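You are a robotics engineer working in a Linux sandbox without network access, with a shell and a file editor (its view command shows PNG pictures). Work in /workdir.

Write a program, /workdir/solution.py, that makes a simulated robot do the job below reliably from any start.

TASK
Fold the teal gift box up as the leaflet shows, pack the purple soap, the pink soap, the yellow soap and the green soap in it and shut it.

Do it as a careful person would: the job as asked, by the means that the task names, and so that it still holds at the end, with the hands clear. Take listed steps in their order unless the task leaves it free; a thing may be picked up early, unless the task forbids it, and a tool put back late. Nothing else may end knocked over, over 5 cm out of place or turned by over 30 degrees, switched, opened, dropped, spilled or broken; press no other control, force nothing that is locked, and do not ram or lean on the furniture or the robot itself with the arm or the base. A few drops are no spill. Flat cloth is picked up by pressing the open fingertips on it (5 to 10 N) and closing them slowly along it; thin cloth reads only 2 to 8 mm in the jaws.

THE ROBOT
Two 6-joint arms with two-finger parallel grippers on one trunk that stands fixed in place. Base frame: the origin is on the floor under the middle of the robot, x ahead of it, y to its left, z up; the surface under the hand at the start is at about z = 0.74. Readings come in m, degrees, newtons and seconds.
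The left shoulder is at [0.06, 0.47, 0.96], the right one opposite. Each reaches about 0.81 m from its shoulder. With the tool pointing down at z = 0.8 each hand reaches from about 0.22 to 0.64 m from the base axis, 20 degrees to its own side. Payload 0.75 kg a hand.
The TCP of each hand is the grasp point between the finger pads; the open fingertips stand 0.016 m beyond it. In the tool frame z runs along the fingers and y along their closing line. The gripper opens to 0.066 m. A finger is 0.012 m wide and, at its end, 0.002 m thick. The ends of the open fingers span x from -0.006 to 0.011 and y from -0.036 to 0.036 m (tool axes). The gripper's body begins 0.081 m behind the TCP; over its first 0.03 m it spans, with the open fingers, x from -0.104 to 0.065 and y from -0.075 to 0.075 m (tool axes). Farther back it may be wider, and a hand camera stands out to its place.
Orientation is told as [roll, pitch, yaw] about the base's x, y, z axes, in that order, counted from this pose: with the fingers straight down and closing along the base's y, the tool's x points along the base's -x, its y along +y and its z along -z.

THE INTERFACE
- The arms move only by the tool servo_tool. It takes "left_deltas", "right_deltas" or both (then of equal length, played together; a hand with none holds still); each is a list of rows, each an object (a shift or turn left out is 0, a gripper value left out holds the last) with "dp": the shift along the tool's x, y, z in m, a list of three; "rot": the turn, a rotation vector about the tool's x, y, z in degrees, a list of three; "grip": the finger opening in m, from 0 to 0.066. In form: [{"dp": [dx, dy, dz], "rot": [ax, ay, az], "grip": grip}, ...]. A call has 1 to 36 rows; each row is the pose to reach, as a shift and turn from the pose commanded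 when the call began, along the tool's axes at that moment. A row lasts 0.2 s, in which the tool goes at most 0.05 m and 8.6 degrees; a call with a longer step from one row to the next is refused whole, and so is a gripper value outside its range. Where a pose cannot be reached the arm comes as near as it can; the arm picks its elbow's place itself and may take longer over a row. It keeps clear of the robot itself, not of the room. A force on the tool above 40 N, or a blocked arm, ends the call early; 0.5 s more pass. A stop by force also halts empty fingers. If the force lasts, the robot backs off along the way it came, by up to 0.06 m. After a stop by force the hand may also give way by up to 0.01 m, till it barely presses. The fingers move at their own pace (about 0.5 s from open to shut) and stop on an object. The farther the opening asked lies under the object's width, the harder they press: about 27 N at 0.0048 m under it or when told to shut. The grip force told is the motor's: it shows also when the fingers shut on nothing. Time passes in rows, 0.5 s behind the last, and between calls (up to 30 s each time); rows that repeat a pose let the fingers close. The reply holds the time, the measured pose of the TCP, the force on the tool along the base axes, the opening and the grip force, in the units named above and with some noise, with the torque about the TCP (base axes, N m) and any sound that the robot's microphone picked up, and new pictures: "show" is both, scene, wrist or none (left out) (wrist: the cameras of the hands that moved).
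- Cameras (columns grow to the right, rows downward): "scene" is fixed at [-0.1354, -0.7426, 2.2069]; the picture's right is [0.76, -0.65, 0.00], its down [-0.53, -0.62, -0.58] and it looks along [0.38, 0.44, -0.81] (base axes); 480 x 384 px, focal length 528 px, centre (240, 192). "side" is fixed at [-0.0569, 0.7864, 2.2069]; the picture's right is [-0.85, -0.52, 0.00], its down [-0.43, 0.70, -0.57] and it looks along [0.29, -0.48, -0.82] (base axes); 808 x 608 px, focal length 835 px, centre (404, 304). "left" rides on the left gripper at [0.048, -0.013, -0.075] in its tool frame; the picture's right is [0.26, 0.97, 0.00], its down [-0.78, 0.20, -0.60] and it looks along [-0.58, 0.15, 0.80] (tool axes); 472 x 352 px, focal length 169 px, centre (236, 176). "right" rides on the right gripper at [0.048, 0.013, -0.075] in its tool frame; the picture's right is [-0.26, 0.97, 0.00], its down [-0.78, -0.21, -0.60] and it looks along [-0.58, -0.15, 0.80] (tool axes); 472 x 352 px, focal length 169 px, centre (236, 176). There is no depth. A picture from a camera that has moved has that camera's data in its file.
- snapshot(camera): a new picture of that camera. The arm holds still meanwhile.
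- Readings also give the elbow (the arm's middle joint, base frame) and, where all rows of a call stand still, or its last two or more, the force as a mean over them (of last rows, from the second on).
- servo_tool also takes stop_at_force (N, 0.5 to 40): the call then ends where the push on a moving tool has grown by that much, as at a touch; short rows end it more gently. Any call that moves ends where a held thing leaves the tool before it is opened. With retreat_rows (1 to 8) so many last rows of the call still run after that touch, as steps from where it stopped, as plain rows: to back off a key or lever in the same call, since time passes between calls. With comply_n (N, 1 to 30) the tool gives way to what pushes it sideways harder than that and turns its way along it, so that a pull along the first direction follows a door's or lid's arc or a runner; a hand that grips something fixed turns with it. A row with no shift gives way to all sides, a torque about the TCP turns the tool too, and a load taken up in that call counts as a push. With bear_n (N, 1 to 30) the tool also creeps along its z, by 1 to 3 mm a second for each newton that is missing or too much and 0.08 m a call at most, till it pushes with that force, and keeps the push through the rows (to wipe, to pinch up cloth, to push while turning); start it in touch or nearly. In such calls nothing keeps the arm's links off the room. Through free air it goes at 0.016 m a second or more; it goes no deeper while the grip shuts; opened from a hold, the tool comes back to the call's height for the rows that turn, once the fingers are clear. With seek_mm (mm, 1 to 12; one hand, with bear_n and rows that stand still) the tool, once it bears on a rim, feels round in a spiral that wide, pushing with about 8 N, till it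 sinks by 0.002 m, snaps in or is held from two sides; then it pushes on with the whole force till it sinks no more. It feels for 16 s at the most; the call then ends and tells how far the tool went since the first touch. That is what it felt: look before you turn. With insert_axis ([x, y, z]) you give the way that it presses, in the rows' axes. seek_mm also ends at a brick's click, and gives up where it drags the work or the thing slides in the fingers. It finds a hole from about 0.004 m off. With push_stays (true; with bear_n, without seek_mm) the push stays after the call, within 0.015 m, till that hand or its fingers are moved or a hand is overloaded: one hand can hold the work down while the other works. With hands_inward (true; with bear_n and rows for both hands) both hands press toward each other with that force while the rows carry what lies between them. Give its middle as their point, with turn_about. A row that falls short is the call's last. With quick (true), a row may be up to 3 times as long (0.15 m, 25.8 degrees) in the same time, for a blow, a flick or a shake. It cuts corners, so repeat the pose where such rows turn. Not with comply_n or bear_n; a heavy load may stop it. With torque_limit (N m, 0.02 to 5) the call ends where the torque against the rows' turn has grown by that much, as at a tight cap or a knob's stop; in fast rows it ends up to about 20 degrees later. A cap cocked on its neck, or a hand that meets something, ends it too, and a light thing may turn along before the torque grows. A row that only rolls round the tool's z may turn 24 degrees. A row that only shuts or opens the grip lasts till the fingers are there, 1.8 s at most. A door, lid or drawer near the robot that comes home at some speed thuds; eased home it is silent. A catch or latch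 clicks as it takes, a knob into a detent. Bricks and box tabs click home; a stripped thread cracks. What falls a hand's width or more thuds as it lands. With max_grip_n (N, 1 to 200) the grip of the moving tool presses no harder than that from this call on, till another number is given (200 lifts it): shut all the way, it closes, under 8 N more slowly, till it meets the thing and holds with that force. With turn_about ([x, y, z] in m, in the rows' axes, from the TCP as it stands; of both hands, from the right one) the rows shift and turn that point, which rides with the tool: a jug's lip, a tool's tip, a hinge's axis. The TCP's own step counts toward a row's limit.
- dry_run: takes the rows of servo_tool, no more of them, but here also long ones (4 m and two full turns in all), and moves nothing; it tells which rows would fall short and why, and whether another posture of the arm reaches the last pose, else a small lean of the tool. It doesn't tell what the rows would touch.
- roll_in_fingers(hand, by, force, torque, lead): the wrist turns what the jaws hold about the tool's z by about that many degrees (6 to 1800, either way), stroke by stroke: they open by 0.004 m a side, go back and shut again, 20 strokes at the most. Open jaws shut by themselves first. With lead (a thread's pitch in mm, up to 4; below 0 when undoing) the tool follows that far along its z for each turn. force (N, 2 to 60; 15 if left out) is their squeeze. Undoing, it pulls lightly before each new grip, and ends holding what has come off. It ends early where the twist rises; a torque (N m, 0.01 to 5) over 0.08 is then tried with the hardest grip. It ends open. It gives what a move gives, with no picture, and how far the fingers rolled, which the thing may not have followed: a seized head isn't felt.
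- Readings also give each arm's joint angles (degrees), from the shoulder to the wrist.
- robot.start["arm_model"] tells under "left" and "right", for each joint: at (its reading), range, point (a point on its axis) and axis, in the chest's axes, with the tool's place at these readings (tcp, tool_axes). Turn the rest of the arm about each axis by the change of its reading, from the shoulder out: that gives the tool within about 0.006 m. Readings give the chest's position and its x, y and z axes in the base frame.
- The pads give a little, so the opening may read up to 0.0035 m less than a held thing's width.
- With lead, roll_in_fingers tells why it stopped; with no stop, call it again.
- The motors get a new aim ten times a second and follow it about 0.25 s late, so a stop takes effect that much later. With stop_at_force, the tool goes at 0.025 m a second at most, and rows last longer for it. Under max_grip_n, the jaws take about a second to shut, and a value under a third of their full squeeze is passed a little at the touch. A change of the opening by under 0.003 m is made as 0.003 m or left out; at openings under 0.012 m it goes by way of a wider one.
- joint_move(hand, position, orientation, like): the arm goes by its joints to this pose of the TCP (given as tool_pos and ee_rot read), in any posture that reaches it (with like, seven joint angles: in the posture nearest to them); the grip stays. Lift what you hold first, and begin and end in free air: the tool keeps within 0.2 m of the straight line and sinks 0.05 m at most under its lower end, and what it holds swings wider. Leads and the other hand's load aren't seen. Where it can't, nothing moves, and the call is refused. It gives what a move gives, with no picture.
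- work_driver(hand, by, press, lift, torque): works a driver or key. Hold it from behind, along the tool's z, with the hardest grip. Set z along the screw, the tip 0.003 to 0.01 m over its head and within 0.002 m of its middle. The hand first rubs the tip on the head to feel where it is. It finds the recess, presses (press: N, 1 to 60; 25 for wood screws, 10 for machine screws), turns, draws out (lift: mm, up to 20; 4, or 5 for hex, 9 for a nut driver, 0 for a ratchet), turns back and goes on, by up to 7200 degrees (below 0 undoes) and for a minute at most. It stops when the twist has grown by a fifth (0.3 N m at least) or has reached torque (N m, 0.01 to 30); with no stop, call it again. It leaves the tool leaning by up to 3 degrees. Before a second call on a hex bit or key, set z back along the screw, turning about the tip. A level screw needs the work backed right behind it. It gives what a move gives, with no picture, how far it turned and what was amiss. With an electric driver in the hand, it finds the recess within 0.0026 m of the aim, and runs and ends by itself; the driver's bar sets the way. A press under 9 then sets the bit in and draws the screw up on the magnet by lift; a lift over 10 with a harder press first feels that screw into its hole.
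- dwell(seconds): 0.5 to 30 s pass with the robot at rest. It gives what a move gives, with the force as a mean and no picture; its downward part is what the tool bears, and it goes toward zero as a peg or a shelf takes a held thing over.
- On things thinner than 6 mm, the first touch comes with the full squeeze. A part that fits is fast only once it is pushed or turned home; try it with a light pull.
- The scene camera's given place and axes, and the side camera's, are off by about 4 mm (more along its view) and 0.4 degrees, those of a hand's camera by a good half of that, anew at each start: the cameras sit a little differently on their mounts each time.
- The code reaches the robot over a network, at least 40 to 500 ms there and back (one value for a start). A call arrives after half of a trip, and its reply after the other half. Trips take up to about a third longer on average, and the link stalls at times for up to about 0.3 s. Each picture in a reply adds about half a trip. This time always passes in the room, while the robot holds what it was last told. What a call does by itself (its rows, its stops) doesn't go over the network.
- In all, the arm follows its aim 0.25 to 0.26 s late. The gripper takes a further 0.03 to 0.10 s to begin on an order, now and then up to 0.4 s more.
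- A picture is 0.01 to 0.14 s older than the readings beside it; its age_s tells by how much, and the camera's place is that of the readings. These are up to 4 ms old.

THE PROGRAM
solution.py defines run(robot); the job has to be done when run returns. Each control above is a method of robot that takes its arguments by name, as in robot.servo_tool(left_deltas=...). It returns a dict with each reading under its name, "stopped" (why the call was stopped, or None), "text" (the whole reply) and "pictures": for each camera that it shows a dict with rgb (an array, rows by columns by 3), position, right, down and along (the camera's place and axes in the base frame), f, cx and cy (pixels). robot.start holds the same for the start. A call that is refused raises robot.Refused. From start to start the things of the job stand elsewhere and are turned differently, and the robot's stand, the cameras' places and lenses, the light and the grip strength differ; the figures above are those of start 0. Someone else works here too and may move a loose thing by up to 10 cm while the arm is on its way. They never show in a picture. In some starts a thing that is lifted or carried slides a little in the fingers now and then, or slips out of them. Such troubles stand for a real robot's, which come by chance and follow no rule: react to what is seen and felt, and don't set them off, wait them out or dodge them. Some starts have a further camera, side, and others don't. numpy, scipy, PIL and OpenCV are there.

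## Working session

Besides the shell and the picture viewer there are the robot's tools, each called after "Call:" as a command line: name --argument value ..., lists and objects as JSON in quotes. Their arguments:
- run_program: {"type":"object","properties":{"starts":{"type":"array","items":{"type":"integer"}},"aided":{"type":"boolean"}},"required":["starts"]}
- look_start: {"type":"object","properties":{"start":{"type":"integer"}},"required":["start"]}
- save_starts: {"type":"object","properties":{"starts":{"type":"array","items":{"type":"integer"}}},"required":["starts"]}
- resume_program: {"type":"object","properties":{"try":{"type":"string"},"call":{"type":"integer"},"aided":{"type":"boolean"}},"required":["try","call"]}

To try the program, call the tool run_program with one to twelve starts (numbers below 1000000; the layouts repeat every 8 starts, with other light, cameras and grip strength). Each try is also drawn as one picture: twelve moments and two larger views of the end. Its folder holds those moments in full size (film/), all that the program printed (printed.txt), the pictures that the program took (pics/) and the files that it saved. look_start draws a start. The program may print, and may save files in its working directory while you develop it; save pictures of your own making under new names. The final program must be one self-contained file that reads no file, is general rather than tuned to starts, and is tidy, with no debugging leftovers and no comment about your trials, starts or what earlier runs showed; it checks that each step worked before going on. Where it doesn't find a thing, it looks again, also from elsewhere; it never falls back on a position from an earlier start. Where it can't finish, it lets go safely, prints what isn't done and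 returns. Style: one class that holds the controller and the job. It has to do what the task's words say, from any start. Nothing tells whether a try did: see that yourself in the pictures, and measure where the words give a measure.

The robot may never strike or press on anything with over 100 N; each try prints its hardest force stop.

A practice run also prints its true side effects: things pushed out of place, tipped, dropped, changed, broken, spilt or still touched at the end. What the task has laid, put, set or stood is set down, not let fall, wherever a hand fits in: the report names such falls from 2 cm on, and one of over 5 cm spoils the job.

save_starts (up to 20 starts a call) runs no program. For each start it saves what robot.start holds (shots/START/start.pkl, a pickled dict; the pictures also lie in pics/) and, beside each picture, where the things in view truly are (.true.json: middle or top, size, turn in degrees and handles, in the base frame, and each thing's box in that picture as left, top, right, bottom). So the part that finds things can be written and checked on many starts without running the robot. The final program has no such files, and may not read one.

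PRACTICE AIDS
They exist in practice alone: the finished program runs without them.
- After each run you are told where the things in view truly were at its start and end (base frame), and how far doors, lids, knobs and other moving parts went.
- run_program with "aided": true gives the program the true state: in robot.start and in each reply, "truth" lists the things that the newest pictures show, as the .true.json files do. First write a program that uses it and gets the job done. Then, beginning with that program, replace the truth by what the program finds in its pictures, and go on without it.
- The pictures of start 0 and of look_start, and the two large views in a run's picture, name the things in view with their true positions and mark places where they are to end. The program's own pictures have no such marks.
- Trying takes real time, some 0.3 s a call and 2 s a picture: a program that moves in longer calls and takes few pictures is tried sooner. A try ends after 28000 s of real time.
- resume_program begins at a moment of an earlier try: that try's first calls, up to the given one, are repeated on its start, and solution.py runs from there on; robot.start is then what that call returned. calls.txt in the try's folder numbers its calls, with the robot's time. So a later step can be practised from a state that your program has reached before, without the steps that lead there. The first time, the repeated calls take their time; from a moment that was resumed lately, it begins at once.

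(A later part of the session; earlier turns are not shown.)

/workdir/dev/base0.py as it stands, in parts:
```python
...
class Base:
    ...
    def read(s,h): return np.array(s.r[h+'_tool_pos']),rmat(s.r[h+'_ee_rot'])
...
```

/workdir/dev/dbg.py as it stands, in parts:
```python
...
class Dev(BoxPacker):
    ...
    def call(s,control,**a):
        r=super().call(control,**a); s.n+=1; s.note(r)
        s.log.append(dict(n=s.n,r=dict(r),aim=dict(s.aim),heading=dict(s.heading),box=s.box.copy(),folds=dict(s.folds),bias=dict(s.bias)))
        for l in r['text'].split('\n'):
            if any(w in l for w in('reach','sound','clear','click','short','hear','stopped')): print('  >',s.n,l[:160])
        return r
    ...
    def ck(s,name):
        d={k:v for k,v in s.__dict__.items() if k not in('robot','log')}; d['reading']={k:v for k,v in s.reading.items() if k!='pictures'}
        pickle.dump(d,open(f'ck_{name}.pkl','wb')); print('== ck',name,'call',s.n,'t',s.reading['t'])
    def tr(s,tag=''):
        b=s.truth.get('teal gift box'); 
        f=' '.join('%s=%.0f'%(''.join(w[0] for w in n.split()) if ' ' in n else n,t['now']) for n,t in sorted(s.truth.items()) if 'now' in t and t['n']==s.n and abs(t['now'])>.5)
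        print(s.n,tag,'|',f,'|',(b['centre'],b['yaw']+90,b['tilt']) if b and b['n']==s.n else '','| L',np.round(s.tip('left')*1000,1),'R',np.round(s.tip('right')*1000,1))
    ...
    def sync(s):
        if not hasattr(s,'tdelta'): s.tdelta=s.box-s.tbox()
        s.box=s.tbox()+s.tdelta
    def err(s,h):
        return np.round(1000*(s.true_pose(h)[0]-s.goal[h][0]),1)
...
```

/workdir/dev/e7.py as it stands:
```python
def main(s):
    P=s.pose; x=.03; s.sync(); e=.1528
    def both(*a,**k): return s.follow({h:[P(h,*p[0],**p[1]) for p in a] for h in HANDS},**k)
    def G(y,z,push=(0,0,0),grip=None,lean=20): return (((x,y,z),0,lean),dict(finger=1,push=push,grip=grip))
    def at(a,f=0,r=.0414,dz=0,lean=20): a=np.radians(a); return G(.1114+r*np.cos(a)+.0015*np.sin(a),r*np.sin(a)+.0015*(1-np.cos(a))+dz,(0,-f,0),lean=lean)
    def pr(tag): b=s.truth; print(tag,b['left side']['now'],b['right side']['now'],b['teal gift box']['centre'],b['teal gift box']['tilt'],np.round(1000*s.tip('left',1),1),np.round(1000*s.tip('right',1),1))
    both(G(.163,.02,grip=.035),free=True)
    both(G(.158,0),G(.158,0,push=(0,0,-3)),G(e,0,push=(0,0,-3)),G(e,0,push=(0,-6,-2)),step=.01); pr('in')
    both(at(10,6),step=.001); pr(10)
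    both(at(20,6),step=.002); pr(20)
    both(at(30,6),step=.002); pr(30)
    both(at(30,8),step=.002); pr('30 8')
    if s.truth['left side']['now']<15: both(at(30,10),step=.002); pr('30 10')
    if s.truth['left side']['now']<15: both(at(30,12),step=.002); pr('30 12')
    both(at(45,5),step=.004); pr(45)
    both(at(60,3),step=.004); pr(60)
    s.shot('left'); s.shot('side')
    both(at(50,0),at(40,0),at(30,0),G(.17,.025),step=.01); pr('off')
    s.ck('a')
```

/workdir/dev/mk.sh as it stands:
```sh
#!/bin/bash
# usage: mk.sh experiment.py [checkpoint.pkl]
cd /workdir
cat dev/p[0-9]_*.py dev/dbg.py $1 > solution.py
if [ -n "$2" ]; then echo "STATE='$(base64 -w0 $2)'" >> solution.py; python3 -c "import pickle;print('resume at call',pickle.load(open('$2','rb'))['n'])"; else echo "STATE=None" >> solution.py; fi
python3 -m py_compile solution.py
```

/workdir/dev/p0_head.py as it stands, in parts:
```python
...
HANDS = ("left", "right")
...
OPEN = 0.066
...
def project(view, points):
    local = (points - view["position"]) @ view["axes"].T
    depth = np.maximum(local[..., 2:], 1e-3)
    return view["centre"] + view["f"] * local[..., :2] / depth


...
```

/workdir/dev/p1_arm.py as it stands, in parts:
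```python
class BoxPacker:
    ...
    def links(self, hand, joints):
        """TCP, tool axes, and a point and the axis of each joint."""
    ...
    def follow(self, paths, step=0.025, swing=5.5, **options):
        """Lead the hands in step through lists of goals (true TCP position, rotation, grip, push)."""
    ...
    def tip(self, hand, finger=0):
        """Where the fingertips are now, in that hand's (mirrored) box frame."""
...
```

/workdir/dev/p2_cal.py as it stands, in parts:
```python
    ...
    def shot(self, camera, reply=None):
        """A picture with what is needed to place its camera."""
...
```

```bash
cd /workdir; cat > dev/lagv.py <<'EOF'
import pickle,sys,numpy as np
np.set_printoptions(precision=2,suppress=True,linewidth=200)
d=pickle.load(open(f'runs/{sys.argv[1]}/log.pkl','rb')); h=sys.argv[2]
for l in d['log']:
    r=l['r']
    if h+'_contact_force' in r:
        q=np.array(r[h+'_joint angles'])[[0,1,3,4,5,6]]
        print(l['n'],q,'d',q-l['aim'][h],'hd',np.round(l['heading'][h]).astype(int),r[h+'_contact_force'],r[h+'_moment'])
EOF
python3 dev/lagv.py 017_start5 left; python3 dev/lagv.py 013_start5 left
```

```text
16 [ 39.4  24.5 114.9  21.7  33.1  21.1] d [-0.   -0.01 -0.11 -0.3   0.29 -0.17] hd [-1  1 -1 -1  1  1] [-5.1, 2.7, 4.2] [0.15, 0.15, -0.16]
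17 [ 40.5  29.7 113.4  24.6  29.1  19.2] d [-1.2  -0.09  0.07 -0.11  0.27 -0.59] hd [ 1 -1 -1  1 -1  1] [2.1, 2.8, -0.7] [0.26, 0.29, -0.21]
18 [ 44.   28.  117.5  25.1  26.   21.6] d [-1.07  0.1   0.17 -0.46 -0.01 -0.42] hd [ 1 -1  1  1 -1  1] [8.4, -3.8, -0.4] [0.24, 0.19, -0.23]
19 [ 42.9  20.9 118.8  21.1  31.5  25.6] d [ 0.    0.03 -0.12 -0.33 -0.21  0.46] hd [-1 -1 -1 -1  1  1] [2.8, -3.0, -8.4] [-0.17, -0.24, 0.11]
20 [ 38.7  19.8 141.7  97.7  39.2 -64.6] d [-0.12  0.04 -0.02 -0.44 -0.11  0.4 ] hd [-1  1  1  1  1 -1] [1.4, -1.4, 4.0] [0.31, -0.13, -0.01]
21 [ 40.3  27.1 139.6 105.9  39.9 -72.4] d [-0.21 -0.47  0.23 -0.46 -0.07  1.16] hd [ 1  1 -1  1  1 -1] [-7.9, 9.7, 17.8] [1.05, -0.32, 0.21]
22 [ 44.2  28.3 136.1 107.1  38.3 -67.4] d [-0.44 -0.35  0.6  -0.32  0.12  2.37] hd [ 1  1 -1  1 -1  1] [-7.9, 13.3, 15.5] [0.42, 0.19, 0.03]
23 [ 44.7  25.9 135.9 103.6  37.  -65. ] d [-0.23  0.37  0.17 -0.51 -0.34  0.24] hd [ 1 -1  1 -1 -1  1] [3.6, -3.5, -15.2] [-0.33, 0.26, 0.0]
24 [ 41.2  27.9 131.   91.2  39.8 -52.4] d [ 2.95 -0.68  3.61  0.37  0.66  3.87] hd [-1  1 -1 -1  1  1] [3.9, 0.1, 1.4] [0.14, 0.27, -0.2]
20 [ 31.7  24.5 143.2  95.8  42.3 -73.9] d [ 0.01 -0.14  0.11  0.1  -0.28  0.15] hd [-1  1  1  1  1 -1] [2.2, -3.1, 4.4] [0.32, -0.12, -0.06]
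21 [ 33.7  32.  140.4 102.5  42.7 -80.4] d [ 0.1  -0.1  -0.06 -0.31 -0.29  0.75] hd [ 1  1 -1  1  1 -1] [-3.2, 2.5, 5.8] [0.28, -0.06, -0.07]
23 [ 38.4  32.8 136.9 104.3  41.6 -76. ] d [-1.54 -0.18  1.1  -0.95  0.52  0.02] hd [ 1  1 -1  1 -1  1] [-11.4, 23.7, 22.2] [-0.11, -0.13, 0.31]
24 [ 39.3  29.6 136.9 101.4  39.7 -70.9] d [-0.96  0.53  0.47 -0.46 -0.58  0.25] hd [ 1 -1  1 -1 -1  1] [3.4, 2.9, -14.9] [-0.01, 0.02, 0.12]
25 [ 39.2  31.5 136.7 103.3  40.  -73.6] d [-0.99  0.13  0.71 -0.62 -0.69  0.34] hd [ 0  1 -1  1  1 -1] [-5.1, 13.4, 8.2] [0.32, -0.15, -0.03]
26 [ 40.2  27.3 136.7  99.4  39.1 -67.5] d [-0.68  0.19  0.43 -0.59 -0.63  0.44] hd [ 1 -1 -1 -1 -1  1] [-0.6, 6.7, -9.2] [0.23, -0.13, -0.04]
27 [ 39.1  31.5 136.4 102.3  40.1 -72.9] d [-1.09  0.13  0.41 -1.62 -0.59  1.04] hd [-1  1 -1  1  1 -1] [-5.3, 13.0, 8.8] [0.3, -0.12, -0.12]
28 [ 41.3  25.9 135.8  97.9  38.8 -64.5] d [-0.64  0.12  0.29 -0.63 -0.29  0.25] hd [ 1 -1 -1 -1 -1  1] [-0.9, 5.2, -10.8] [-0.28, 0.18, 0.03]
29 [ 39.2  30.2 136.8 101.8  40.2 -72. ] d [-0.95 -0.    0.51 -1.08 -0.3   0.63] hd [-1  1 -1  1  1 -1] [-6.5, 10.7, 8.8] [0.3, -0.16, -0.09]
30 [ 43.2  25.3 134.   96.8  37.7 -60.9] d [-0.79  0.01  0.48 -0.69 -0.37  0.06] hd [ 1  0 -1 -1 -1  1] [-5.2, 10.1, -0.1] [-0.24, 0.21, -0.05]
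33 [ 40.6  27.  136.2  99.1  39.4 -67. ] d [-0.28 -0.11 -0.07 -0.89 -0.33  0.94] hd [-1  1  1  1  1 -1] [2.3, -1.0, 5.0] [0.27, -0.16, -0.01]
34 [ 44.2  26.  132.6  96.2  36.7 -58.8] d [-1.2   0.    0.73 -1.46 -0.73  0.73] hd [ 1  1 -1  1 -1  1] [-4.3, 16.9, 6.4] [-0.13, 0.12, -0.29]
35 [ 41.7  25.6 135.6  98.2  38.7 -64.5] d [-0.24 -0.18  0.09 -0.33 -0.39  0.25] hd [-1  1  1  1  1 -1] [1.9, -2.3, 3.7] [0.3, -0.18, 0.01]
36 [ 44.5  27.4 131.4  96.6  36.2 -58.6] d [-2.14  0.02  1.19 -1.92 -0.73  0.56] hd [ 1  1 -1  1 -1  1] [-7.2, 24.2, 10.7] [-0.03, 0.18, -0.33]
37 [ 43.2  26.3 133.5  98.2  36.8 -61.3] d [-0.08  1.06 -0.77  0.53 -1.61  0.73] hd [-1 -1  1  1  1 -1] [2.1, -2.5, -0.1] [-0.25, 0.06, -0.08]
```

```bash
cd /workdir; cat > dev/topv.py <<'EOF'
import pickle,sys,numpy as np,cv2
exec(open('dev/p0_head.py').read())
tiles=[]
for st in range(16):
    d=pickle.load(open(f'shots/{st}/start.pkl','rb'))
    for cam in ('side','scene'):
        if cam in d['pictures']: break
    p=d['pictures'][cam]
    v=dict(position=np.array(p['position']),axes=np.array([p['right'],p['down'],p['along']]),f=p['f'],centre=np.array([p['cx'],p['cy']]))
    xs=np.arange(.72,.10,-.002); ys=np.arange(.45,-.45,-.002)
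    g=np.stack(np.meshgrid(xs,ys,[.74],indexing='ij'),-1)[:,:,0]
    px=project(v,g).astype(np.float32)-.5
    im=cv2.remap(p['rgb'],px[...,0],px[...,1],cv2.INTER_LINEAR).copy()
    for x in (.245,):
        r=int(round((.72-x)/.002)); im[r,::4]=(255,0,0)
    cv2.putText(im,f'{st} {cam} {np.round(v["position"],1)}',(5,15),0,.45,(255,255,0))
    tiles.append(im)
out=np.vstack([np.hstack(tiles[i*4:i*4+4]) for i in range(4)])
cv2.imwrite('pics/top.png',out[...,::-1]); print(out.shape)
EOF
python3 dev/topv.py
```

```text
(1240, 1800, 3)
```

View /workdir/pics/top.png

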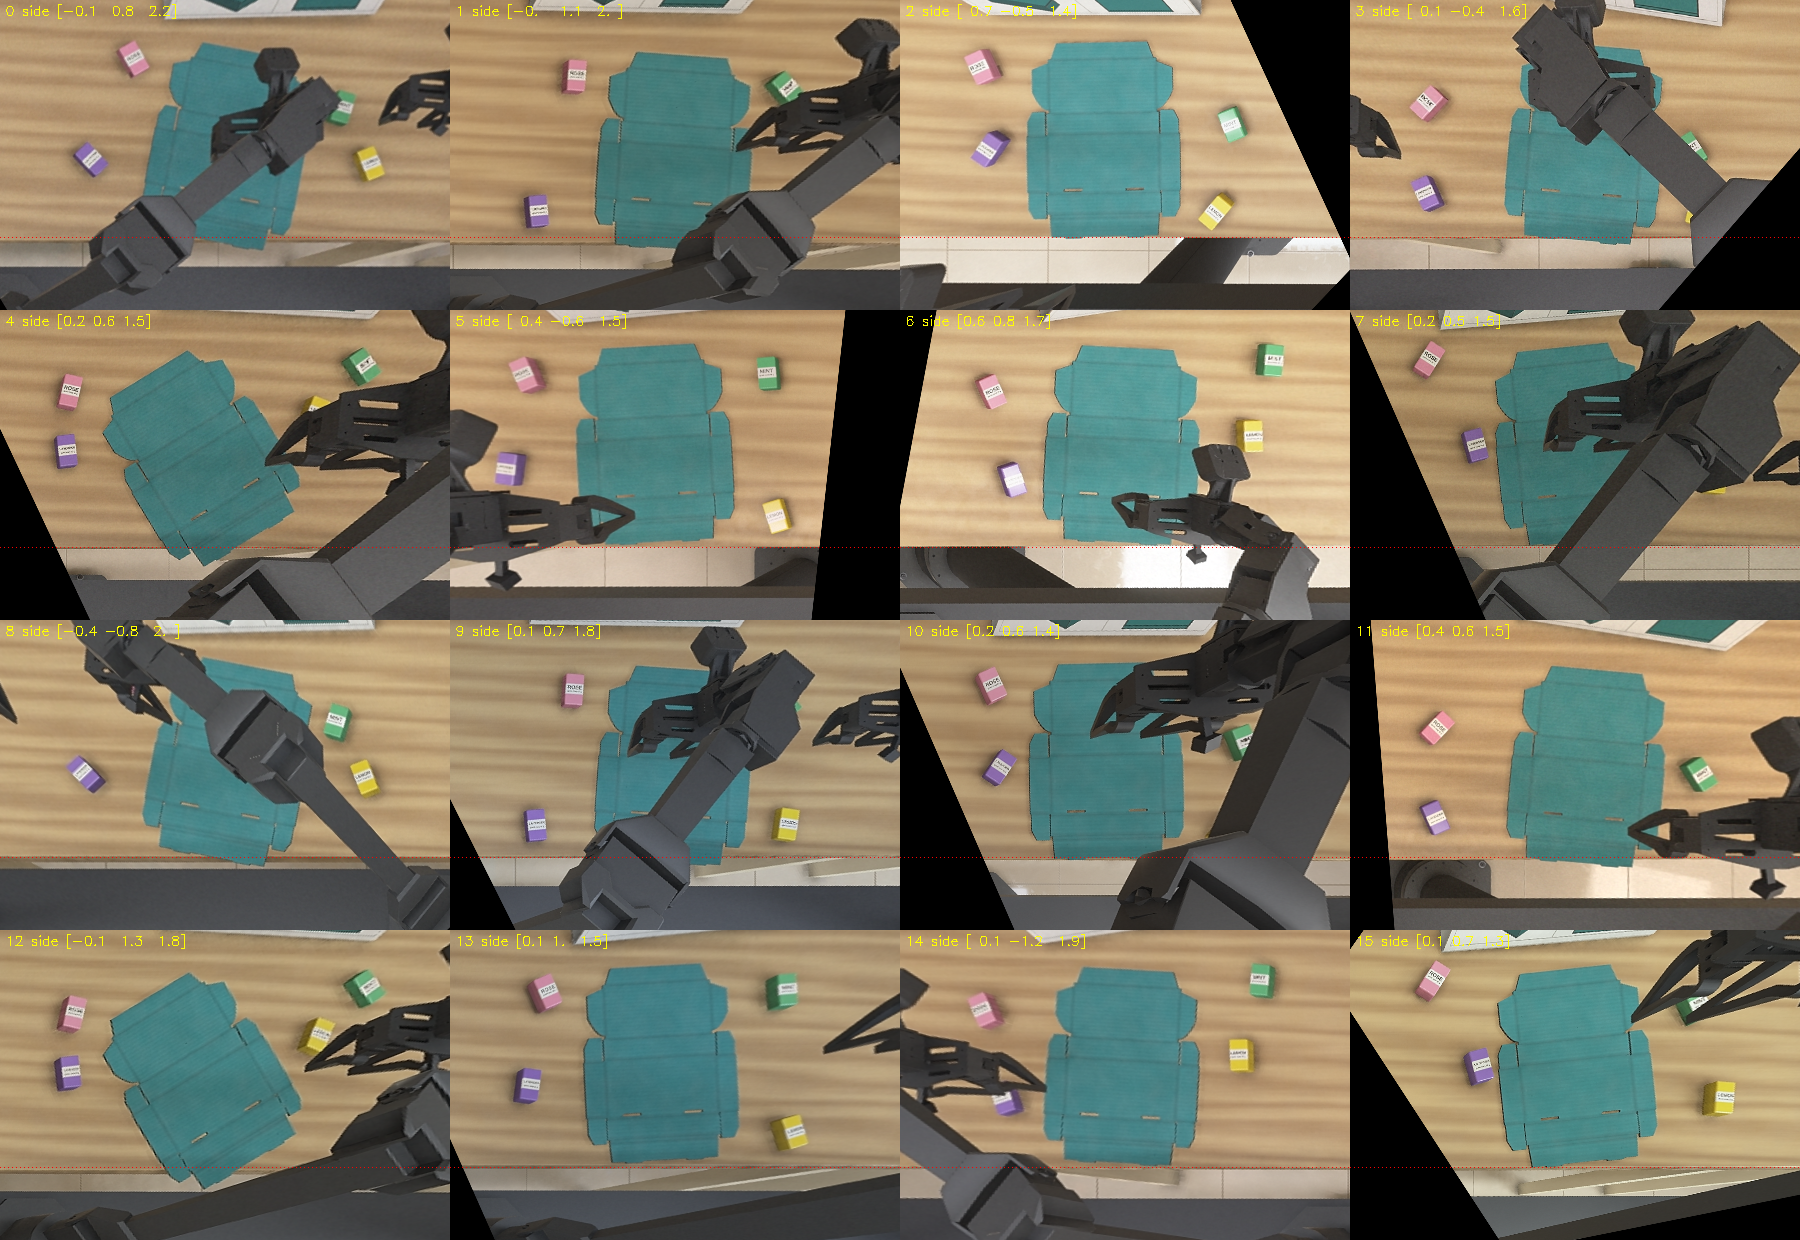

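```bash
cd /workdir; cat > dev/e8.py <<'EOF'
def main(s):
    P=s.pose; s.sync()
    x=-.074
    F=lambda x,y,z,T=65,**k:P('left',(x,y,z),T-90,45,T,finger=1,**k)
    s.follow({'right':[P('right',(.0,.0,.04),-90,25,grip=.04)],'left':[F(x,.18,.02,grip=OPEN)]},free=True)
    s.follow({'right':[P('right',(.0,.0,.004),-90,25),P('right',(.0,.0,.004),-90,25,push=(0,0,-8))],'left':[F(x,.165,-.010)]}); s.tr('hold')
    def pr(tag): b=s.truth; print(tag,b['left side']['now'],b['left front ear']['now'],b['teal gift box']['centre'],'tip',np.round(1000*s.tip('left',1),1),'err',s.err('left'),'R',np.round(1000*s.tip('right'),1))
    s.follow({'left':[F(x,.139,-.010)]},step=.01); pr('under')
    s.follow({'left':[F(x,.139,.007)]},step=.005); pr('lift')
    s.follow({'left':[F(-.02,.139,.007,85)]},step=.01); pr('along')
    s.shot('left'); s.ck('along')
    def at(a,r=.03):
        a=np.radians(a); return F(-.02,.1114+r*np.cos(a)+.003*np.sin(a),max(.002,.0015+r*np.sin(a)-.003*np.cos(a)),85)
    last=20
    for top in (40,60,90,110,130):
        s.follow({'left':[at(a) for a in np.arange(last,top+1,10)]},step=.01); pr('to %d'%top)
        last=max(top-70,0)
        s.follow({'left':[at(a) for a in np.arange(top,last-1,-10)]},step=.01); pr('   back')
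    s.call('dwell',seconds=20); pr('wait')
    s.ck('a')
EOF
cat > dev/e8a.py <<'EOF'
def main(s):
    P=s.pose; s.sync()
    s.follow({h:[P(h,(.03,.165,.03),0,15,grip=0)] for h in HANDS},free=True)
    s.follow({h:[P(h,(.03,.162,.0),0,15),P(h,(.03,.162,.0),0,15,push=(0,0,-1.5)),P(h,(.03,.1548,.0),0,15,push=(0,0,-1.5)),P(h,(.03,.1548,.0),0,15,push=(0,-3,-1))] for h in HANDS},step=.01)
    s.box=np.array([.287,0,s.box[2],0])
    s.follow({h:[P(h,(.03,.1548,.0),0,15,push=(0,-3,-1))] for h in HANDS},step=.015)
    s.follow({h:[P(h,(.03,.1548,.0),0,15),P(h,(.03,.165,.005),0,15),P(h,(.03,.165,.04),0,15)] for h in HANDS}); s.tr('up')
    s.ck('slid'); main2(s)
EOF
sed 's/def main(s)/def main2(s)/' dev/e8.py >> dev/e8a.py
dev/mk.sh dev/e8a.py runs/011_start5/ck_slid.pkl
```

```text
resume at call 15
```

Call:
resume_program --try "011_start5" --call 15 --aided true

```text
start 5: the program ran to its end; ended at 112 s after 21 calls; force stops 0; side effects: gift is still touched; picture: runs/018_start5/film.png
truly, at the start (base frame, m): teal gift box middle [0.403, 0.03, 0.741], turned -87.0 degrees; purple soap middle [0.4, 0.305, 0.749], turned -98.0 degrees; teal gift box inside top [0.404, 0.03, 0.743], turned -87.0 degrees; pink soap middle [0.583, 0.272, 0.749], turned -66.0 degrees; yellow soap middle [0.308, -0.215, 0.749], turned -73.0 degrees; green soap middle [0.587, -0.198, 0.749], turned -85.0 degrees; teal gift box right front ear middle [0.329, -0.106, 0.741], turned to 0.0 degrees (shut 90.0, open 0.0); teal gift box right side middle [0.41, -0.102, 0.741], turned to 0.0 degrees (shut 90.0, open 0.0); teal gift box left side middle [0.395, 0.162, 0.741], turned to 0.0 degrees (shut 90.0, open 0.0); teal gift box left front ear middle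 [0.314, 0.157, 0.741], turned to 0.0 degrees (shut 90.0, open 0.0); teal gift box front wall middle [0.323, 0.025, 0.741], turned to -0.0 degrees (shut 90.0, open 0.0); teal gift box wall top middle [0.299, 0.024, 0.741], turned to -0.0 degrees (shut 90.0, open 0.0); teal gift box left back ear middle [0.474, 0.166, 0.741], turned to 0.0 degrees (shut 90.0, open 0.0); teal gift box right back ear middle [0.489, -0.097, 0.741], turned to 0.0 degrees (shut 90.0, open 0.0); teal gift box inner wall middle [0.276, 0.023, 0.741], turned to -0.0 degrees (shut 90.0, open 0.0); teal gift box back wall middle [0.482, 0.034, 0.741], turned to -0.0 degrees (shut 90.0, open 0.0)
truly, at the end (base frame, m): teal gift box middle [0.307, -0.001, 0.741], turned -98.0 degrees; purple soap middle [0.4, 0.305, 0.749], turned -98.0 degrees; teal gift box inside top [0.308, -0.001, 0.743], turned -98.0 degrees; pink soap middle [0.583, 0.272, 0.749], turned -66.0 degrees; yellow soap middle [0.308, -0.215, 0.749], turned -73.0 degrees; green soap middle [0.587, -0.198, 0.749], turned -85.0 degrees; teal gift box left front ear middle [0.243, 0.13, 0.76], turned to 1.0 degrees (shut 90.0, open 0.0); teal gift box left side middle [0.324, 0.119, 0.76], turned to 64.0 degrees (shut 90.0, open 0.0); teal gift box front wall middle [0.228, 0.011, 0.741], turned to -0.0 degrees (shut 90.0, open 0.0); teal gift box back wall middle [0.385, -0.012, 0.741], turned to 0.0 degrees (shut 90.0, open 0.0); teal gift box wall top middle [0.204, 0.014, 0.742], turned to 0.0 degrees (shut 90.0, open 0.0); teal gift box inner wall middle [0.181, 0.018, 0.742], turned to 0.0 degrees (shut 90.0, open 0.0); teal gift box right side middle [0.287, -0.131, 0.742], turned to 0.2 degrees (shut 90.0, open 0.0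); teal gift box left back ear middle [0.402, 0.107, 0.76], turned to 0.1 degrees (shut 90.0, open 0.0); teal gift box right front ear middle [0.207, -0.119, 0.742], turned to 0.0 degrees (shut 90.0, open 0.0); teal gift box right back ear middle [0.366, -0.143, 0.742], turned to 0.1 degrees (shut 90.0, open 0.0)
truly, parts that move: teal gift box right front ear turns from 90 (shut) to 0 (open) degrees: 0 at the start, 0 to 0 on the way, 0 at the end; teal gift box right side turns from 90 (shut) to 0 (open) degrees: 0 at the start, 0 to 0.2 on the way, 0.2 at the end; teal gift box left side turns from 90 (shut) to 0 (open) degrees: 0 at the start, 0 to 123.8 on the way, 64 at the end; teal gift box left front ear turns from 90 (shut) to 0 (open) degrees: 0 at the start, 0 to 11.4 on the way, 1 at the end; teal gift box front wall turns from 90 (shut) to 0 (open) degrees: -0 at the start, -1 to -0 on the way, -0 at the end; teal gift box wall top turns from 90 (shut) to 0 (open) degrees: -0 at the start, -0 to -0 on the way, 0 at the end; teal gift box left back ear turns from 90 (shut) to 0 (open) degrees: 0 at the start, 0 to 0.1 on the way, 0.1 at the end; teal gift box right back ear turns from 90 (shut) to 0 (open) degrees: 0 at the start, 0 to 0.1 on the way, 0.1 at the end
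19 up | front=-1 | ([0.294, 0.005, 0.742], 0.0, 0) | L [ 31.4 164.9  40.2] R [ 31.6 164.8  40.9]
== ck slid call 19 t 51.0
21 hold | front=-1 | ([0.294, 0.005, 0.741], 0.0, 0) | L [-83.2 144.4  13.3] R [1.6 0.9 5.4]
under 1.2 1.1 [0.294, 0.005, 0.741] tip [-72.3 143.4 -11.7] err [ 2.   3.9 -1.9] R [1.6 1.  5.4]
lift 19.2 11.4 [0.294, 0.005, 0.741] tip [-73.4 142.7   3.3] err [ 0.8  3.3 -3.9] R [1.6 1.  5.4]
along 18.4 3.3 [0.306, 0.0, 0.741] tip [-28.3 142.6   2.4] err [-7.6  3.  -4.9] R [11.   5.4  5.7]
== ck along call 25 t 64.4
to 40 31.2 4.9 [0.307, -0.001, 0.741] tip [-26.1 140.5  11.9] err [-5.6  3.4 -7. ] R [11.4  5.5  5.6]
   back 14.7 1.8 [0.307, -0.001, 0.741] tip [-24.8 144.4   0.6] err [-4.1  2.7 -1.6] R [11.8  5.6  5.7]
to 60 46.2 3.9 [0.307, -0.001, 0.741] tip [-24.1 135.1  19.6] err [-3.6  5.3 -6.7] R [11.8  5.6  5.7]
   back 21.7 1.4 [0.307, -0.001, 0.741] tip [-19.7 143.    1.4] err [ 0.3  1.4 -0.7] R [11.8  5.6  5.7]
to 90 76.9 4.1 [0.307, -0.001, 0.741] tip [-20.2 122.   25.8] err [ 0.1  6.9 -6. ] R [11.9  5.8  5.7]
   back 37.9 1.4 [0.307, -0.001, 0.741] tip [-19.6 141.    8.6] err [ 0.5  0.3 -0.4] R [11.7  5.6  5.7]
to 110 99.3 1.0 [0.307, -0.001, 0.741] tip [-14.9 111.   28. ] err [ 5.2  6.7 -2.9] R [11.7  5.7  5.7]
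   back 50.4 1.4 [0.307, -0.001, 0.741] tip [-19.7 137.3  18.6] err [0.4 1.  0. ] R [11.6  5.7  5.7]
to 130 123.8 1.1 [0.307, -0.001, 0.741] tip [-15.2  99.6  24.5] err [ 5.   4.8 -2. ] R [11.6  5.7  5.7]
   back 64.0 1.0 [0.307, -0.001, 0.741] tip [-19.4 130.1  25.2] err [ 0.7  1.1 -0.8] R [11.6  5.7  5.7]
wait 64.0 1.0 [0.307, -0.001, 0.741] tip [-20.5 132.   22.9] err [-0.2  2.8 -3.2] R [11.4  5.5  5.7]
== ck a call 36 t 112.0
```

```bash
cd /workdir
cat > dev/e9.py <<'EOF'
def main(s):
    P=s.pose
    F=lambda x,y,z,T=85,**k:P('left',(x,y,z),T-90,45,T,finger=1,**k)
    s.follow({'left':[F(-.02,.16,.02)]})
    g=s.goal['right']; s.sync(); s.goal['right']=g
    def pr(tag): b=s.truth; print(tag,b['left side']['now'],b['left front ear']['now'],b['teal gift box']['centre'],'tip',np.round(1000*s.tip('left',1),1),'err',s.err('left'),s.reading['left_contact_force'])
    def at(a,r=.031):
        a=np.radians(a); return F(0,.1114+r*np.cos(a)+.003*np.sin(a),max(.002,.0015+r*np.sin(a)-.003*np.cos(a)))
    s.follow({'left':[F(0,.16,.02)]})
    last=50
    for top,wait in ((125,20),(150,0),(170,0),(185,0)):
        s.follow({'left':[at(a) for a in np.linspace(last,top,9)]},step=.01); pr('to %d'%top)
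        if wait: s.call('dwell',seconds=wait); pr('   held')
        s.follow({'left':[at(a) for a in np.linspace(top,50,9)]},step=.01); pr('   back')
    s.shot('left')
    # reverse: pull the side outward with the lower finger's outer face
    s.follow({'left':[F(0,.135,.055),F(0,.09,.055),F(0,.09,.028)]},step=.02); pr('inside')
    for y in (.11,.125,.14):
        s.follow({'left':[F(0,y,.025)]},step=.01); pr('out')
        s.follow({'left':[F(0,.085,.028)]},step=.01); pr('   back')
    s.ck('a')
EOF
dev/mk.sh dev/e9.py runs/018_start5/ck_a.pkl
```

```text
resume at call 36
```

Call:
resume_program --try "018_start5" --call 36 --aided true

```text
start 5: the program ran to its end; ended at 151 s after 8 calls; force stops 1, the hardest at 40 N; side effects: gift is still touched; gift left side is still touched; picture: runs/019_start5/film.png
truly, at the start (base frame, m): teal gift box middle [0.403, 0.03, 0.741], turned -87.0 degrees; purple soap middle [0.4, 0.305, 0.749], turned -98.0 degrees; teal gift box inside top [0.404, 0.03, 0.743], turned -87.0 degrees; pink soap middle [0.583, 0.272, 0.749], turned -66.0 degrees; yellow soap middle [0.308, -0.215, 0.749], turned -73.0 degrees; green soap middle [0.587, -0.198, 0.749], turned -85.0 degrees; teal gift box right front ear middle [0.329, -0.106, 0.741], turned to 0.0 degrees (shut 90.0, open 0.0); teal gift box right side middle [0.41, -0.102, 0.741], turned to 0.0 degrees (shut 90.0, open 0.0); teal gift box left side middle [0.395, 0.162, 0.741], turned to 0.0 degrees (shut 90.0, open 0.0); teal gift box left front ear middle [0.314, 0.157, 0.741], turned to 0.0 degrees (shut 90.0, open 0.0); teal gift box front wall middle [0.323, 0.025, 0.741], turned to -0.0 degrees (shut 90.0, open 0.0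); teal gift box wall top middle [0.299, 0.024, 0.741], turned to -0.0 degrees (shut 90.0, open 0.0); teal gift box left back ear middle [0.474, 0.166, 0.741], turned to 0.0 degrees (shut 90.0, open 0.0); teal gift box right back ear middle [0.489, -0.097, 0.741], turned to 0.0 degrees (shut 90.0, open 0.0); teal gift box inner wall middle [0.276, 0.023, 0.741], turned to -0.0 degrees (shut 90.0, open 0.0); teal gift box back wall middle [0.482, 0.034, 0.741], turned to -0.0 degrees (shut 90.0, open 0.0)
truly, at the end (base frame, m): teal gift box middle [0.307, -0.001, 0.741], turned -99.0 degrees; purple soap middle [0.4, 0.305, 0.749], turned -98.0 degrees; teal gift box inside top [0.308, -0.002, 0.743], turned -99.0 degrees; pink soap middle [0.583, 0.272, 0.749], turned -66.0 degrees; yellow soap middle [0.308, -0.215, 0.749], turned -73.0 degrees; green soap middle [0.587, -0.198, 0.749], turned -85.0 degrees; teal gift box left side middle [0.321, 0.092, 0.753], turned to 145.0 degrees (shut 90.0, open 0.0); teal gift box front wall middle [0.228, 0.011, 0.742], turned to -0.0 degrees (shut 90.0, open 0.0); teal gift box back wall middle [0.385, -0.013, 0.742], turned to 0.1 degrees (shut 90.0, open 0.0); teal gift box left back ear middle [0.398, 0.087, 0.761], turned to -24.8 degrees (shut 90.0, open 0.0); teal gift box left front ear middle [0.243, 0.11, 0.762], turned to -24.9 degrees (shut 90.0, open 0.0); teal gift box wall top middle [0.204, 0.014, 0.742], turned to 0.0 degrees (shut 90.0, open 0.0); teal gift box inner wall middle [0.181, 0.018, 0.742], turned to -0.0 degrees (shut 90.0, open 0.0); teal gift box right side middle [0.287, -0.132, 0.742], turned to 0.2 degrees (shut 90.0, open 0.0); teal gift box right front ear middle [0.207, -0.12, 0.742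], turned to 0.0 degrees (shut 90.0, open 0.0); teal gift box right back ear middle [0.365, -0.143, 0.742], turned to 0.1 degrees (shut 90.0, open 0.0)
truly, parts that move: teal gift box right front ear turns from 90 (shut) to 0 (open) degrees: 0 at the start, 0 to 0 on the way, 0 at the end; teal gift box right side turns from 90 (shut) to 0 (open) degrees: 0 at the start, 0 to 0.2 on the way, 0.2 at the end; teal gift box left side turns from 90 (shut) to 0 (open) degrees: 0 at the start, 0 to 145 on the way, 145 at the end; teal gift box left front ear turns from 90 (shut) to 0 (open) degrees: 0 at the start, -24.9 to 11.4 on the way, -24.9 at the end; teal gift box front wall turns from 90 (shut) to 0 (open) degrees: -0 at the start, -1 to -0 on the way, -0 at the end; teal gift box wall top turns from 90 (shut) to 0 (open) degrees: -0 at the start, -0 to -0 on the way, 0 at the end; teal gift box left back ear turns from 90 (shut) to 0 (open) degrees: 0 at the start, -24.8 to 0.1 on the way, -24.8 at the end; teal gift box right back ear turns from 90 (shut) to 0 (open) degrees: 0 at the start, 0 to 0.1 on the way, 0.1 at the end
to 125 116.3 1.0 [0.306, -0.001, 0.741] tip [  3.1 101.4  28.3] err [ 4.1  4.7 -0.4] [-4.4, 8.3, 5.0]
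   held 120.0 1.0 [0.306, -0.001, 0.741] tip [ 3.3 99.5 27.7] err [ 3.9  2.8 -1. ] [-0.7, 4.5, 3.6]
   back 68.8 1.0 [0.306, -0.001, 0.741] tip [  0.  133.1  24. ] err [-0.2 -0.5  0.7] [1.0, -1.5, 4.9]
to 150 138.3 -6.6 [0.306, -0.001, 0.741] tip [ 3.9 92.  22. ] err [5.2 5.1 2.4] [-7.6, 12.7, 11.5]
   back 75.3 -0.6 [0.306, -0.001, 0.741] tip [ -0.2 133.3  23.9] err [-0.3 -0.3  0.5] [1.7, -0.8, 3.5]
  > 44 stopped in row 10 (left hand): the force on the tool passed its limit at 40 N (the readings are from after the stop); the commanded pose is now the measured one
Traceback (most recent call last):
  File "solution.py", line 621, in run
    try: main(s)
         ~~~~^^^
  File "solution.py", line 635, in main
    s.follow({'left':[at(a) for a in np.linspace(last,top,9)]},step=.01); pr('to %d'%top)
    ~~~~~~~~^^^^^^^^^^^^^^^^^^^^^^^^^^^^^^^^^^^^^^^^^^^^^^^^^^^^^^^^^^^^
  File "solution.py", line 304, in follow
    return self.play(tracks, **options)
           ~~~~~~~~~^^^^^^^^^^^^^^^^^^^
  File "solution.py", line 261, in play
    raise Trouble("the arm was stopped: " + str(reply["stopped"] or "out of reach"))
<run_path>.Trouble: the arm was stopped: stopped in row 10 (left hand): the force on the tool passed its limit at 40 N (the readings are from after the stop); the commanded pose is now the measured one
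```

```bash
cd /workdir; cat > dev/e9.py <<'EOF'
def main(s):
    P=s.pose
    F=lambda x,y,z,T=85,**k:P('left',(x,y,z),T-90,45,T,finger=1,**k)
    s.follow({'left':[F(-.02,.16,.02)]})
    g=s.goal['right']; s.sync(); s.goal['right']=g
    def pr(tag): b=s.truth; print(tag,b['left side']['now'],b['left front ear']['now'],'tip',np.round(1000*s.tip('left',1),1),'err',s.err('left'),s.reading['left_contact_force'])
    def at(a,r=.031):
        a=np.radians(a); return F(0,.1114+r*np.cos(a)+.003*np.sin(a),max(.002,.0015+r*np.sin(a)-.003*np.cos(a)))
    s.follow({'left':[F(0,.16,.02)]})
    last=50
    for top,wait in ((135,0),(135,0),(135,0),(135,1),(135,1),(135,2)):
        s.follow({'left':[at(a) for a in np.linspace(last,top,9)]},step=.01); pr('to %d'%top)
        for i in range(wait): s.call('dwell',seconds=30); pr('   held')
        s.follow({'left':[at(a) for a in np.linspace(top,50,9)]},step=.01); pr('   back')
    for i in range(2): s.call('dwell',seconds=30); pr('   free')
    # reverse: pull the side outward with the lower finger's outer face
    s.follow({'left':[F(0,.135,.055),F(0,.075,.055),F(0,.075,.033)]},step=.02); pr('inside')
    for y in (.10,.115,.13):
        s.follow({'left':[F(0,y,.025)]},step=.01); pr('out')
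        s.follow({'left':[F(0,.075,.033)]},step=.01); pr('   back')
    s.ck('a')
EOF
dev/mk.sh dev/e9.py runs/018_start5/ck_a.pkl
```

```text
resume at call 36
```

Call:
resume_program --try "018_start5" --call 36 --aided true

```text
start 5: the program ran to its end; ended at 350 s after 27 calls; force stops 0; side effects: gift is still touched; picture: runs/020_start5/film.png
truly, at the start (base frame, m): teal gift box middle [0.403, 0.03, 0.741], turned -87.0 degrees; purple soap middle [0.4, 0.305, 0.749], turned -98.0 degrees; teal gift box inside top [0.404, 0.03, 0.743], turned -87.0 degrees; pink soap middle [0.583, 0.272, 0.749], turned -66.0 degrees; yellow soap middle [0.308, -0.215, 0.749], turned -73.0 degrees; green soap middle [0.587, -0.198, 0.749], turned -85.0 degrees; teal gift box right front ear middle [0.329, -0.106, 0.741], turned to 0.0 degrees (shut 90.0, open 0.0); teal gift box right side middle [0.41, -0.102, 0.741], turned to 0.0 degrees (shut 90.0, open 0.0); teal gift box left side middle [0.395, 0.162, 0.741], turned to 0.0 degrees (shut 90.0, open 0.0); teal gift box left front ear middle [0.314, 0.157, 0.741], turned to 0.0 degrees (shut 90.0, open 0.0); teal gift box front wall middle [0.323, 0.025, 0.741], turned to -0.0 degrees (shut 90.0, open 0.0); teal gift box wall top middle [0.299, 0.024, 0.741], turned to -0.0 degrees (shut 90.0, open 0.0); teal gift box left back ear middle [0.474, 0.166, 0.741], turned to 0.0 degrees (shut 90.0, open 0.0); teal gift box right back ear middle [0.489, -0.097, 0.741], turned to 0.0 degrees (shut 90.0, open 0.0); teal gift box inner wall middle [0.276, 0.023, 0.741], turned to -0.0 degrees (shut 90.0, open 0.0); teal gift box back wall middle [0.482, 0.034, 0.741], turned to -0.0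 degrees (shut 90.0, open 0.0)
truly, at the end (base frame, m): teal gift box middle [0.305, 0.0, 0.741], turned -99.0 degrees; purple soap middle [0.4, 0.305, 0.749], turned -98.0 degrees; teal gift box inside top [0.307, 0.0, 0.743], turned -99.0 degrees; pink soap middle [0.583, 0.272, 0.749], turned -66.0 degrees; yellow soap middle [0.308, -0.215, 0.749], turned -73.0 degrees; green soap middle [0.587, -0.198, 0.749], turned -85.0 degrees; teal gift box left side middle [0.323, 0.119, 0.76], turned to 63.7 degrees (shut 90.0, open 0.0); teal gift box front wall middle [0.226, 0.012, 0.741], turned to -0.0 degrees (shut 90.0, open 0.0); teal gift box back wall middle [0.384, -0.012, 0.741], turned to 0.0 degrees (shut 90.0, open 0.0); teal gift box wall top middle [0.202, 0.016, 0.741], turned to 0.0 degrees (shut 90.0, open 0.0); teal gift box left back ear middle [0.401, 0.107, 0.76], turned to 0.1 degrees (shut 90.0, open 0.0); teal gift box left front ear middle [0.243, 0.131, 0.76], turned to 0.1 degrees (shut 90.0, open 0.0); teal gift box inner wall middle [0.179, 0.019, 0.742], turned to -0.0 degrees (shut 90.0, open 0.0); teal gift box right side middle [0.285, -0.131, 0.742], turned to 0.1 degrees (shut 90.0, open 0.0); teal gift box right front ear middle [0.204, -0.118, 0.742], turned to 0.0 degrees (shut 90.0, open 0.0); teal gift box right back ear middle [0.363, -0.142, 0.742], turned to 0.1 degrees (shut 90.0, open 0.0)
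truly, parts that move: teal gift box right front ear turns from 90 (shut) to 0 (open) degrees: 0 at the start, 0 to 0 on the way, 0 at the end; teal gift box right side turns from 90 (shut) to 0 (open) degrees: 0 at the start, 0 to 0.2 on the way, 0.1 at the end; teal gift box left side turns from 90 (shut) to 0 (open) degrees: 0 at the start, 0 to 133.3 on the way, 63.7 at the end; teal gift box left front ear turns from 90 (shut) to 0 (open) degrees: 0 at the start, 0 to 1 on the way, 0.1 at the end; teal gift box front wall turns from 90 (shut) to 0 (open) degrees: -0 at the start, -0 to -0 on the way, -0 at the end; teal gift box wall top turns from 90 (shut) to 0 (open) degrees: -0 at the start, -0 to -0 on the way, 0 at the end; teal gift box left back ear turns from 90 (shut) to 0 (open) degrees: 0 at the start, 0 to 0.1 on the way, 0.1 at the end; teal gift box right back ear turns from 90 (shut) to 0 (open) degrees: 0 at the start, 0 to 0.1 on the way, 0.1 at the end
to 135 125.6 0.9 tip [ 3.3 97.  26.1] err [4.3 4.7 0.5] [-4.7, 8.7, 5.6]
   back 68.2 0.9 tip [  0.3 132.8  24.1] err [ 0.  -0.7  0.8] [1.4, -1.8, 3.7]
to 135 127.3 0.7 tip [ 3.9 96.4 25.4] err [ 4.7  4.  -0.3] [-5.8, 9.7, 5.9]
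   back 71.1 0.7 tip [  0.2 133.   23.9] err [ 0.1 -0.7  0.5] [0.8, -1.7, 5.0]
to 135 127.8 0.7 tip [ 2.9 95.9 26.1] err [3.5 3.7 0.5] [-5.3, 8.0, 6.8]
   back 73.0 0.6 tip [ -0.1 133.5  23.7] err [-0.1 -0.1  0.4] [1.5, -1.2, 3.5]
to 135 127.3 0.6 tip [ 3.6 96.3 25.7] err [4.2 4.1 0. ] [-6.4, 8.7, 5.7]
   held 131.3 0.3 tip [ 3.8 94.6 24.7] err [ 4.2  2.3 -1. ] [-1.4, 3.5, 3.0]
   back 78.0 0.3 tip [ -0.4 133.7  23.5] err [-0.3  0.1  0.2] [2.3, -1.4, 3.1]
to 135 127.9 0.3 tip [ 3.  96.1 25.6] err [ 3.5  3.8 -0. ] [-6.7, 9.2, 6.5]
   held 131.9 0.2 tip [ 3.3 94.  24.5] err [ 3.6  1.7 -1.1] [-0.8, 4.0, 4.1]
   back 78.3 0.2 tip [  0.3 134.   23.5] err [0.5 0.2 0.1] [1.5, -1.5, 5.0]
to 135 127.3 0.2 tip [ 3.1 96.3 25.6] err [ 3.8  4.1 -0. ] [-5.1, 8.7, 6.1]
   held 132.3 0.2 tip [ 3.2 93.8 24.3] err [ 3.6  1.7 -1.3] [-2.2, 3.0, 2.6]
   held 133.3 0.1 tip [ 3.1 93.3 24. ] err [ 3.5  1.2 -1.6] [-0.7, 2.5, 2.1]
   back 79.3 0.1 tip [  0.1 134.6  24. ] err [0.1 0.9 0.6] [0.9, -1.3, 4.1]
   free 79.3 0.1 tip [ -2.6 136.   21.4] err [-2.   2.5 -2.1] [-0.7, 1.1, 1.9]
   free 79.3 0.1 tip [ -2.8 136.6  20.7] err [-2.   3.1 -2.8] [-0.3, 0.0, 0.8]
inside 79.3 0.1 tip [-0.4 76.5 32.3] err [ 0.   1.5 -0.8] [-4.9, 5.5, 5.6]
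out 59.9 0.1 tip [ 0.1 99.8 25.5] err [ 0.1 -0.3  0.4] [8.1, -7.4, -7.7]
   back 63.7 0.1 tip [ 0.1 75.8 33.2] err [0.2 0.9 0.2] [-5.9, 6.4, 4.6]
out 50.7 0.1 tip [ -0.6 114.2  25.4] err [-0.7 -0.8  0.3] [7.9, -8.0, -7.4]
   back 63.7 0.1 tip [-0.9 75.4 33.1] err [-0.8  0.6  0. ] [-6.0, 6.6, 4.5]
out 44.1 0.1 tip [ -0.8 128.5  26.4] err [-0.9 -1.2  1.4] [7.7, -6.9, -8.0]
   back 63.7 0.1 tip [-0.6 75.7 33.7] err [-0.5  0.8  0.6] [-6.2, 6.7, 4.3]
== ck a call 63 t 350.2
```

```bash
cd /workdir
cat > dev/geo.py <<'EOF'
# dev only: collision model of the hands
from scipy.spatial import cKDTree
def _box(x,y,z,d=.008):
    g=[np.linspace(a,b,max(2,int(abs(b-a)/d)+1)) for a,b in (x,y,z)]
    P=np.stack(np.meshgrid(*g,indexing='ij'),-1); m=np.ones(P.shape[:3],bool); m[1:-1,1:-1,1:-1]=False
    return P[m]
def finger_pts(w):
    out=[]
    for z in np.r_[np.arange(.016,-.054,-.003),-.06,-.07,-.08]:
        t=min(.016-z,.07); x0,x1=-.004-t*.29,.007+t*.2; y0,y1=t*.11,.002+t*.36
        for sg in(1,-1): out.append(_box((x0,x1),(sg*(w/2+y0),sg*(w/2+y1)),(z,z),.005))
    return np.vstack(out)
BODY=np.vstack([_box((-.025,.025),(-.075,.075),(-.111,-.081)),_box((-.104,-.06),(-.025,.025),(-.135,-.081)),_box((-.07,0),(-.02,.02),(-.16,-.115)),
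   _box((.035,.065),(-.03,.03),(-.10,-.072)),_box((0,.05),(-.02,.02),(-.11,-.085)),_box((-.03,.03),(-.035,.035),(-.22,-.111))])
_FC={}
def hand_pts(s,h,joints,w):
    at,tool,pts,_=s.links(h,joints); k=round(w,3)
    if k not in _FC: _FC[k]=finger_pts(k)
    return at+_FC[k]@tool.T, at+BODY@tool.T, pts
def clearances(s,state):
    H={h:hand_pts(s,h,*state[h]) for h in HANDS}; out={}
    out['hands']=cKDTree(np.vstack(H['left'][:2])).query(np.vstack(H['right'][:2]))[0].min()
    for h in HANDS:
        A=np.vstack(H[h][:2]); out[h+' stand']=np.hypot(np.maximum(A[:,0]-.16,0),np.maximum(A[:,2]-.83,0)).min()
        out[h+' table']=H[h][1][:,2].min()-s.box[2]
        out[h+' j6']=abs(state[h][0][4])/1000
    return out
EOF
sed -n '/def boot/,/def note/p' dev/dbg.py >/dev/null; python3 - <<'EOF'
import pickle
d=pickle.load(open('/workdir/shots/5/start.pkl','rb'))
print(d['arm_model']['left']['range'])
import json
t=json.load(open('/workdir/shots/5/pics/000_side.true.json'))
for x in (t if isinstance(t,list) else t['things'])[:8]: print(x)
EOF
```

```text
[[-175.0, 175.0], [-104.0, 70.0], [0.0, 0.0], [2.0, 178.0], [-175.0, 175.0], [-105.0, 126.0], [-175.0, 175.0]]
{'name': 'teal gift box', 'centre': [0.403, 0.03, 0.741], 'size': [0.223, 0.118, 0.003], 'yaw': -87.0, 'tilt': 0, 'foot_top_z': [0.74, 0.743], 'box': [319, 294, 423, 429]}
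{'name': 'purple soap', 'centre': [0.4, 0.305, 0.749], 'size': [0.036, 0.062, 0.018], 'yaw': -98.0, 'tilt': 0, 'foot_top_z': [0.74, 0.758], 'box': [334, 216, 373, 237]}
{'name': 'teal gift box inside', 'top': [0.404, 0.03, 0.743], 'size': [0.196, 0.081], 'yaw': -87.0}
{'name': 'pink soap', 'centre': [0.583, 0.272, 0.749], 'size': [0.036, 0.062, 0.018], 'yaw': -66.0, 'tilt': 0, 'foot_top_z': [0.74, 0.758], 'box': [444, 217, 486, 247]}
{'name': 'yellow soap', 'centre': [0.308, -0.215, 0.749], 'size': [0.036, 0.062, 0.018], 'yaw': -73.0, 'tilt': 0, 'foot_top_z': [0.74, 0.758], 'box': [266, 500, 329, 553]}
{'name': 'green soap', 'centre': [0.587, -0.198, 0.749], 'size': [0.036, 0.062, 0.018], 'yaw': -85.0, 'tilt': 0, 'foot_top_z': [0.74, 0.758], 'box': [508, 468, 568, 509]}
{'name': 'teal gift box right front ear', 'centre': [0.329, -0.106, 0.741], 'handles': [[0.309, -0.103, 0.741]], 'moves': 'turns', 'axis': [-0.06, 1.0, 0.0], 'pivot': [0.355, -0.106, 0.741], 'now': 0.0, 'shut_open': [90.0, 0.0], 'box': [292, 430, 337, 459]}
{'name': 'teal gift box right side', 'centre': [0.41, -0.102, 0.741], 'moves': 'turns', 'axis': [-1.0, -0.06, 0.0], 'pivot': [0.409, -0.081, 0.741], 'now': 0.0, 'shut_open': [90.0, 0.0], 'box': [333, 416, 427, 457]}
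```

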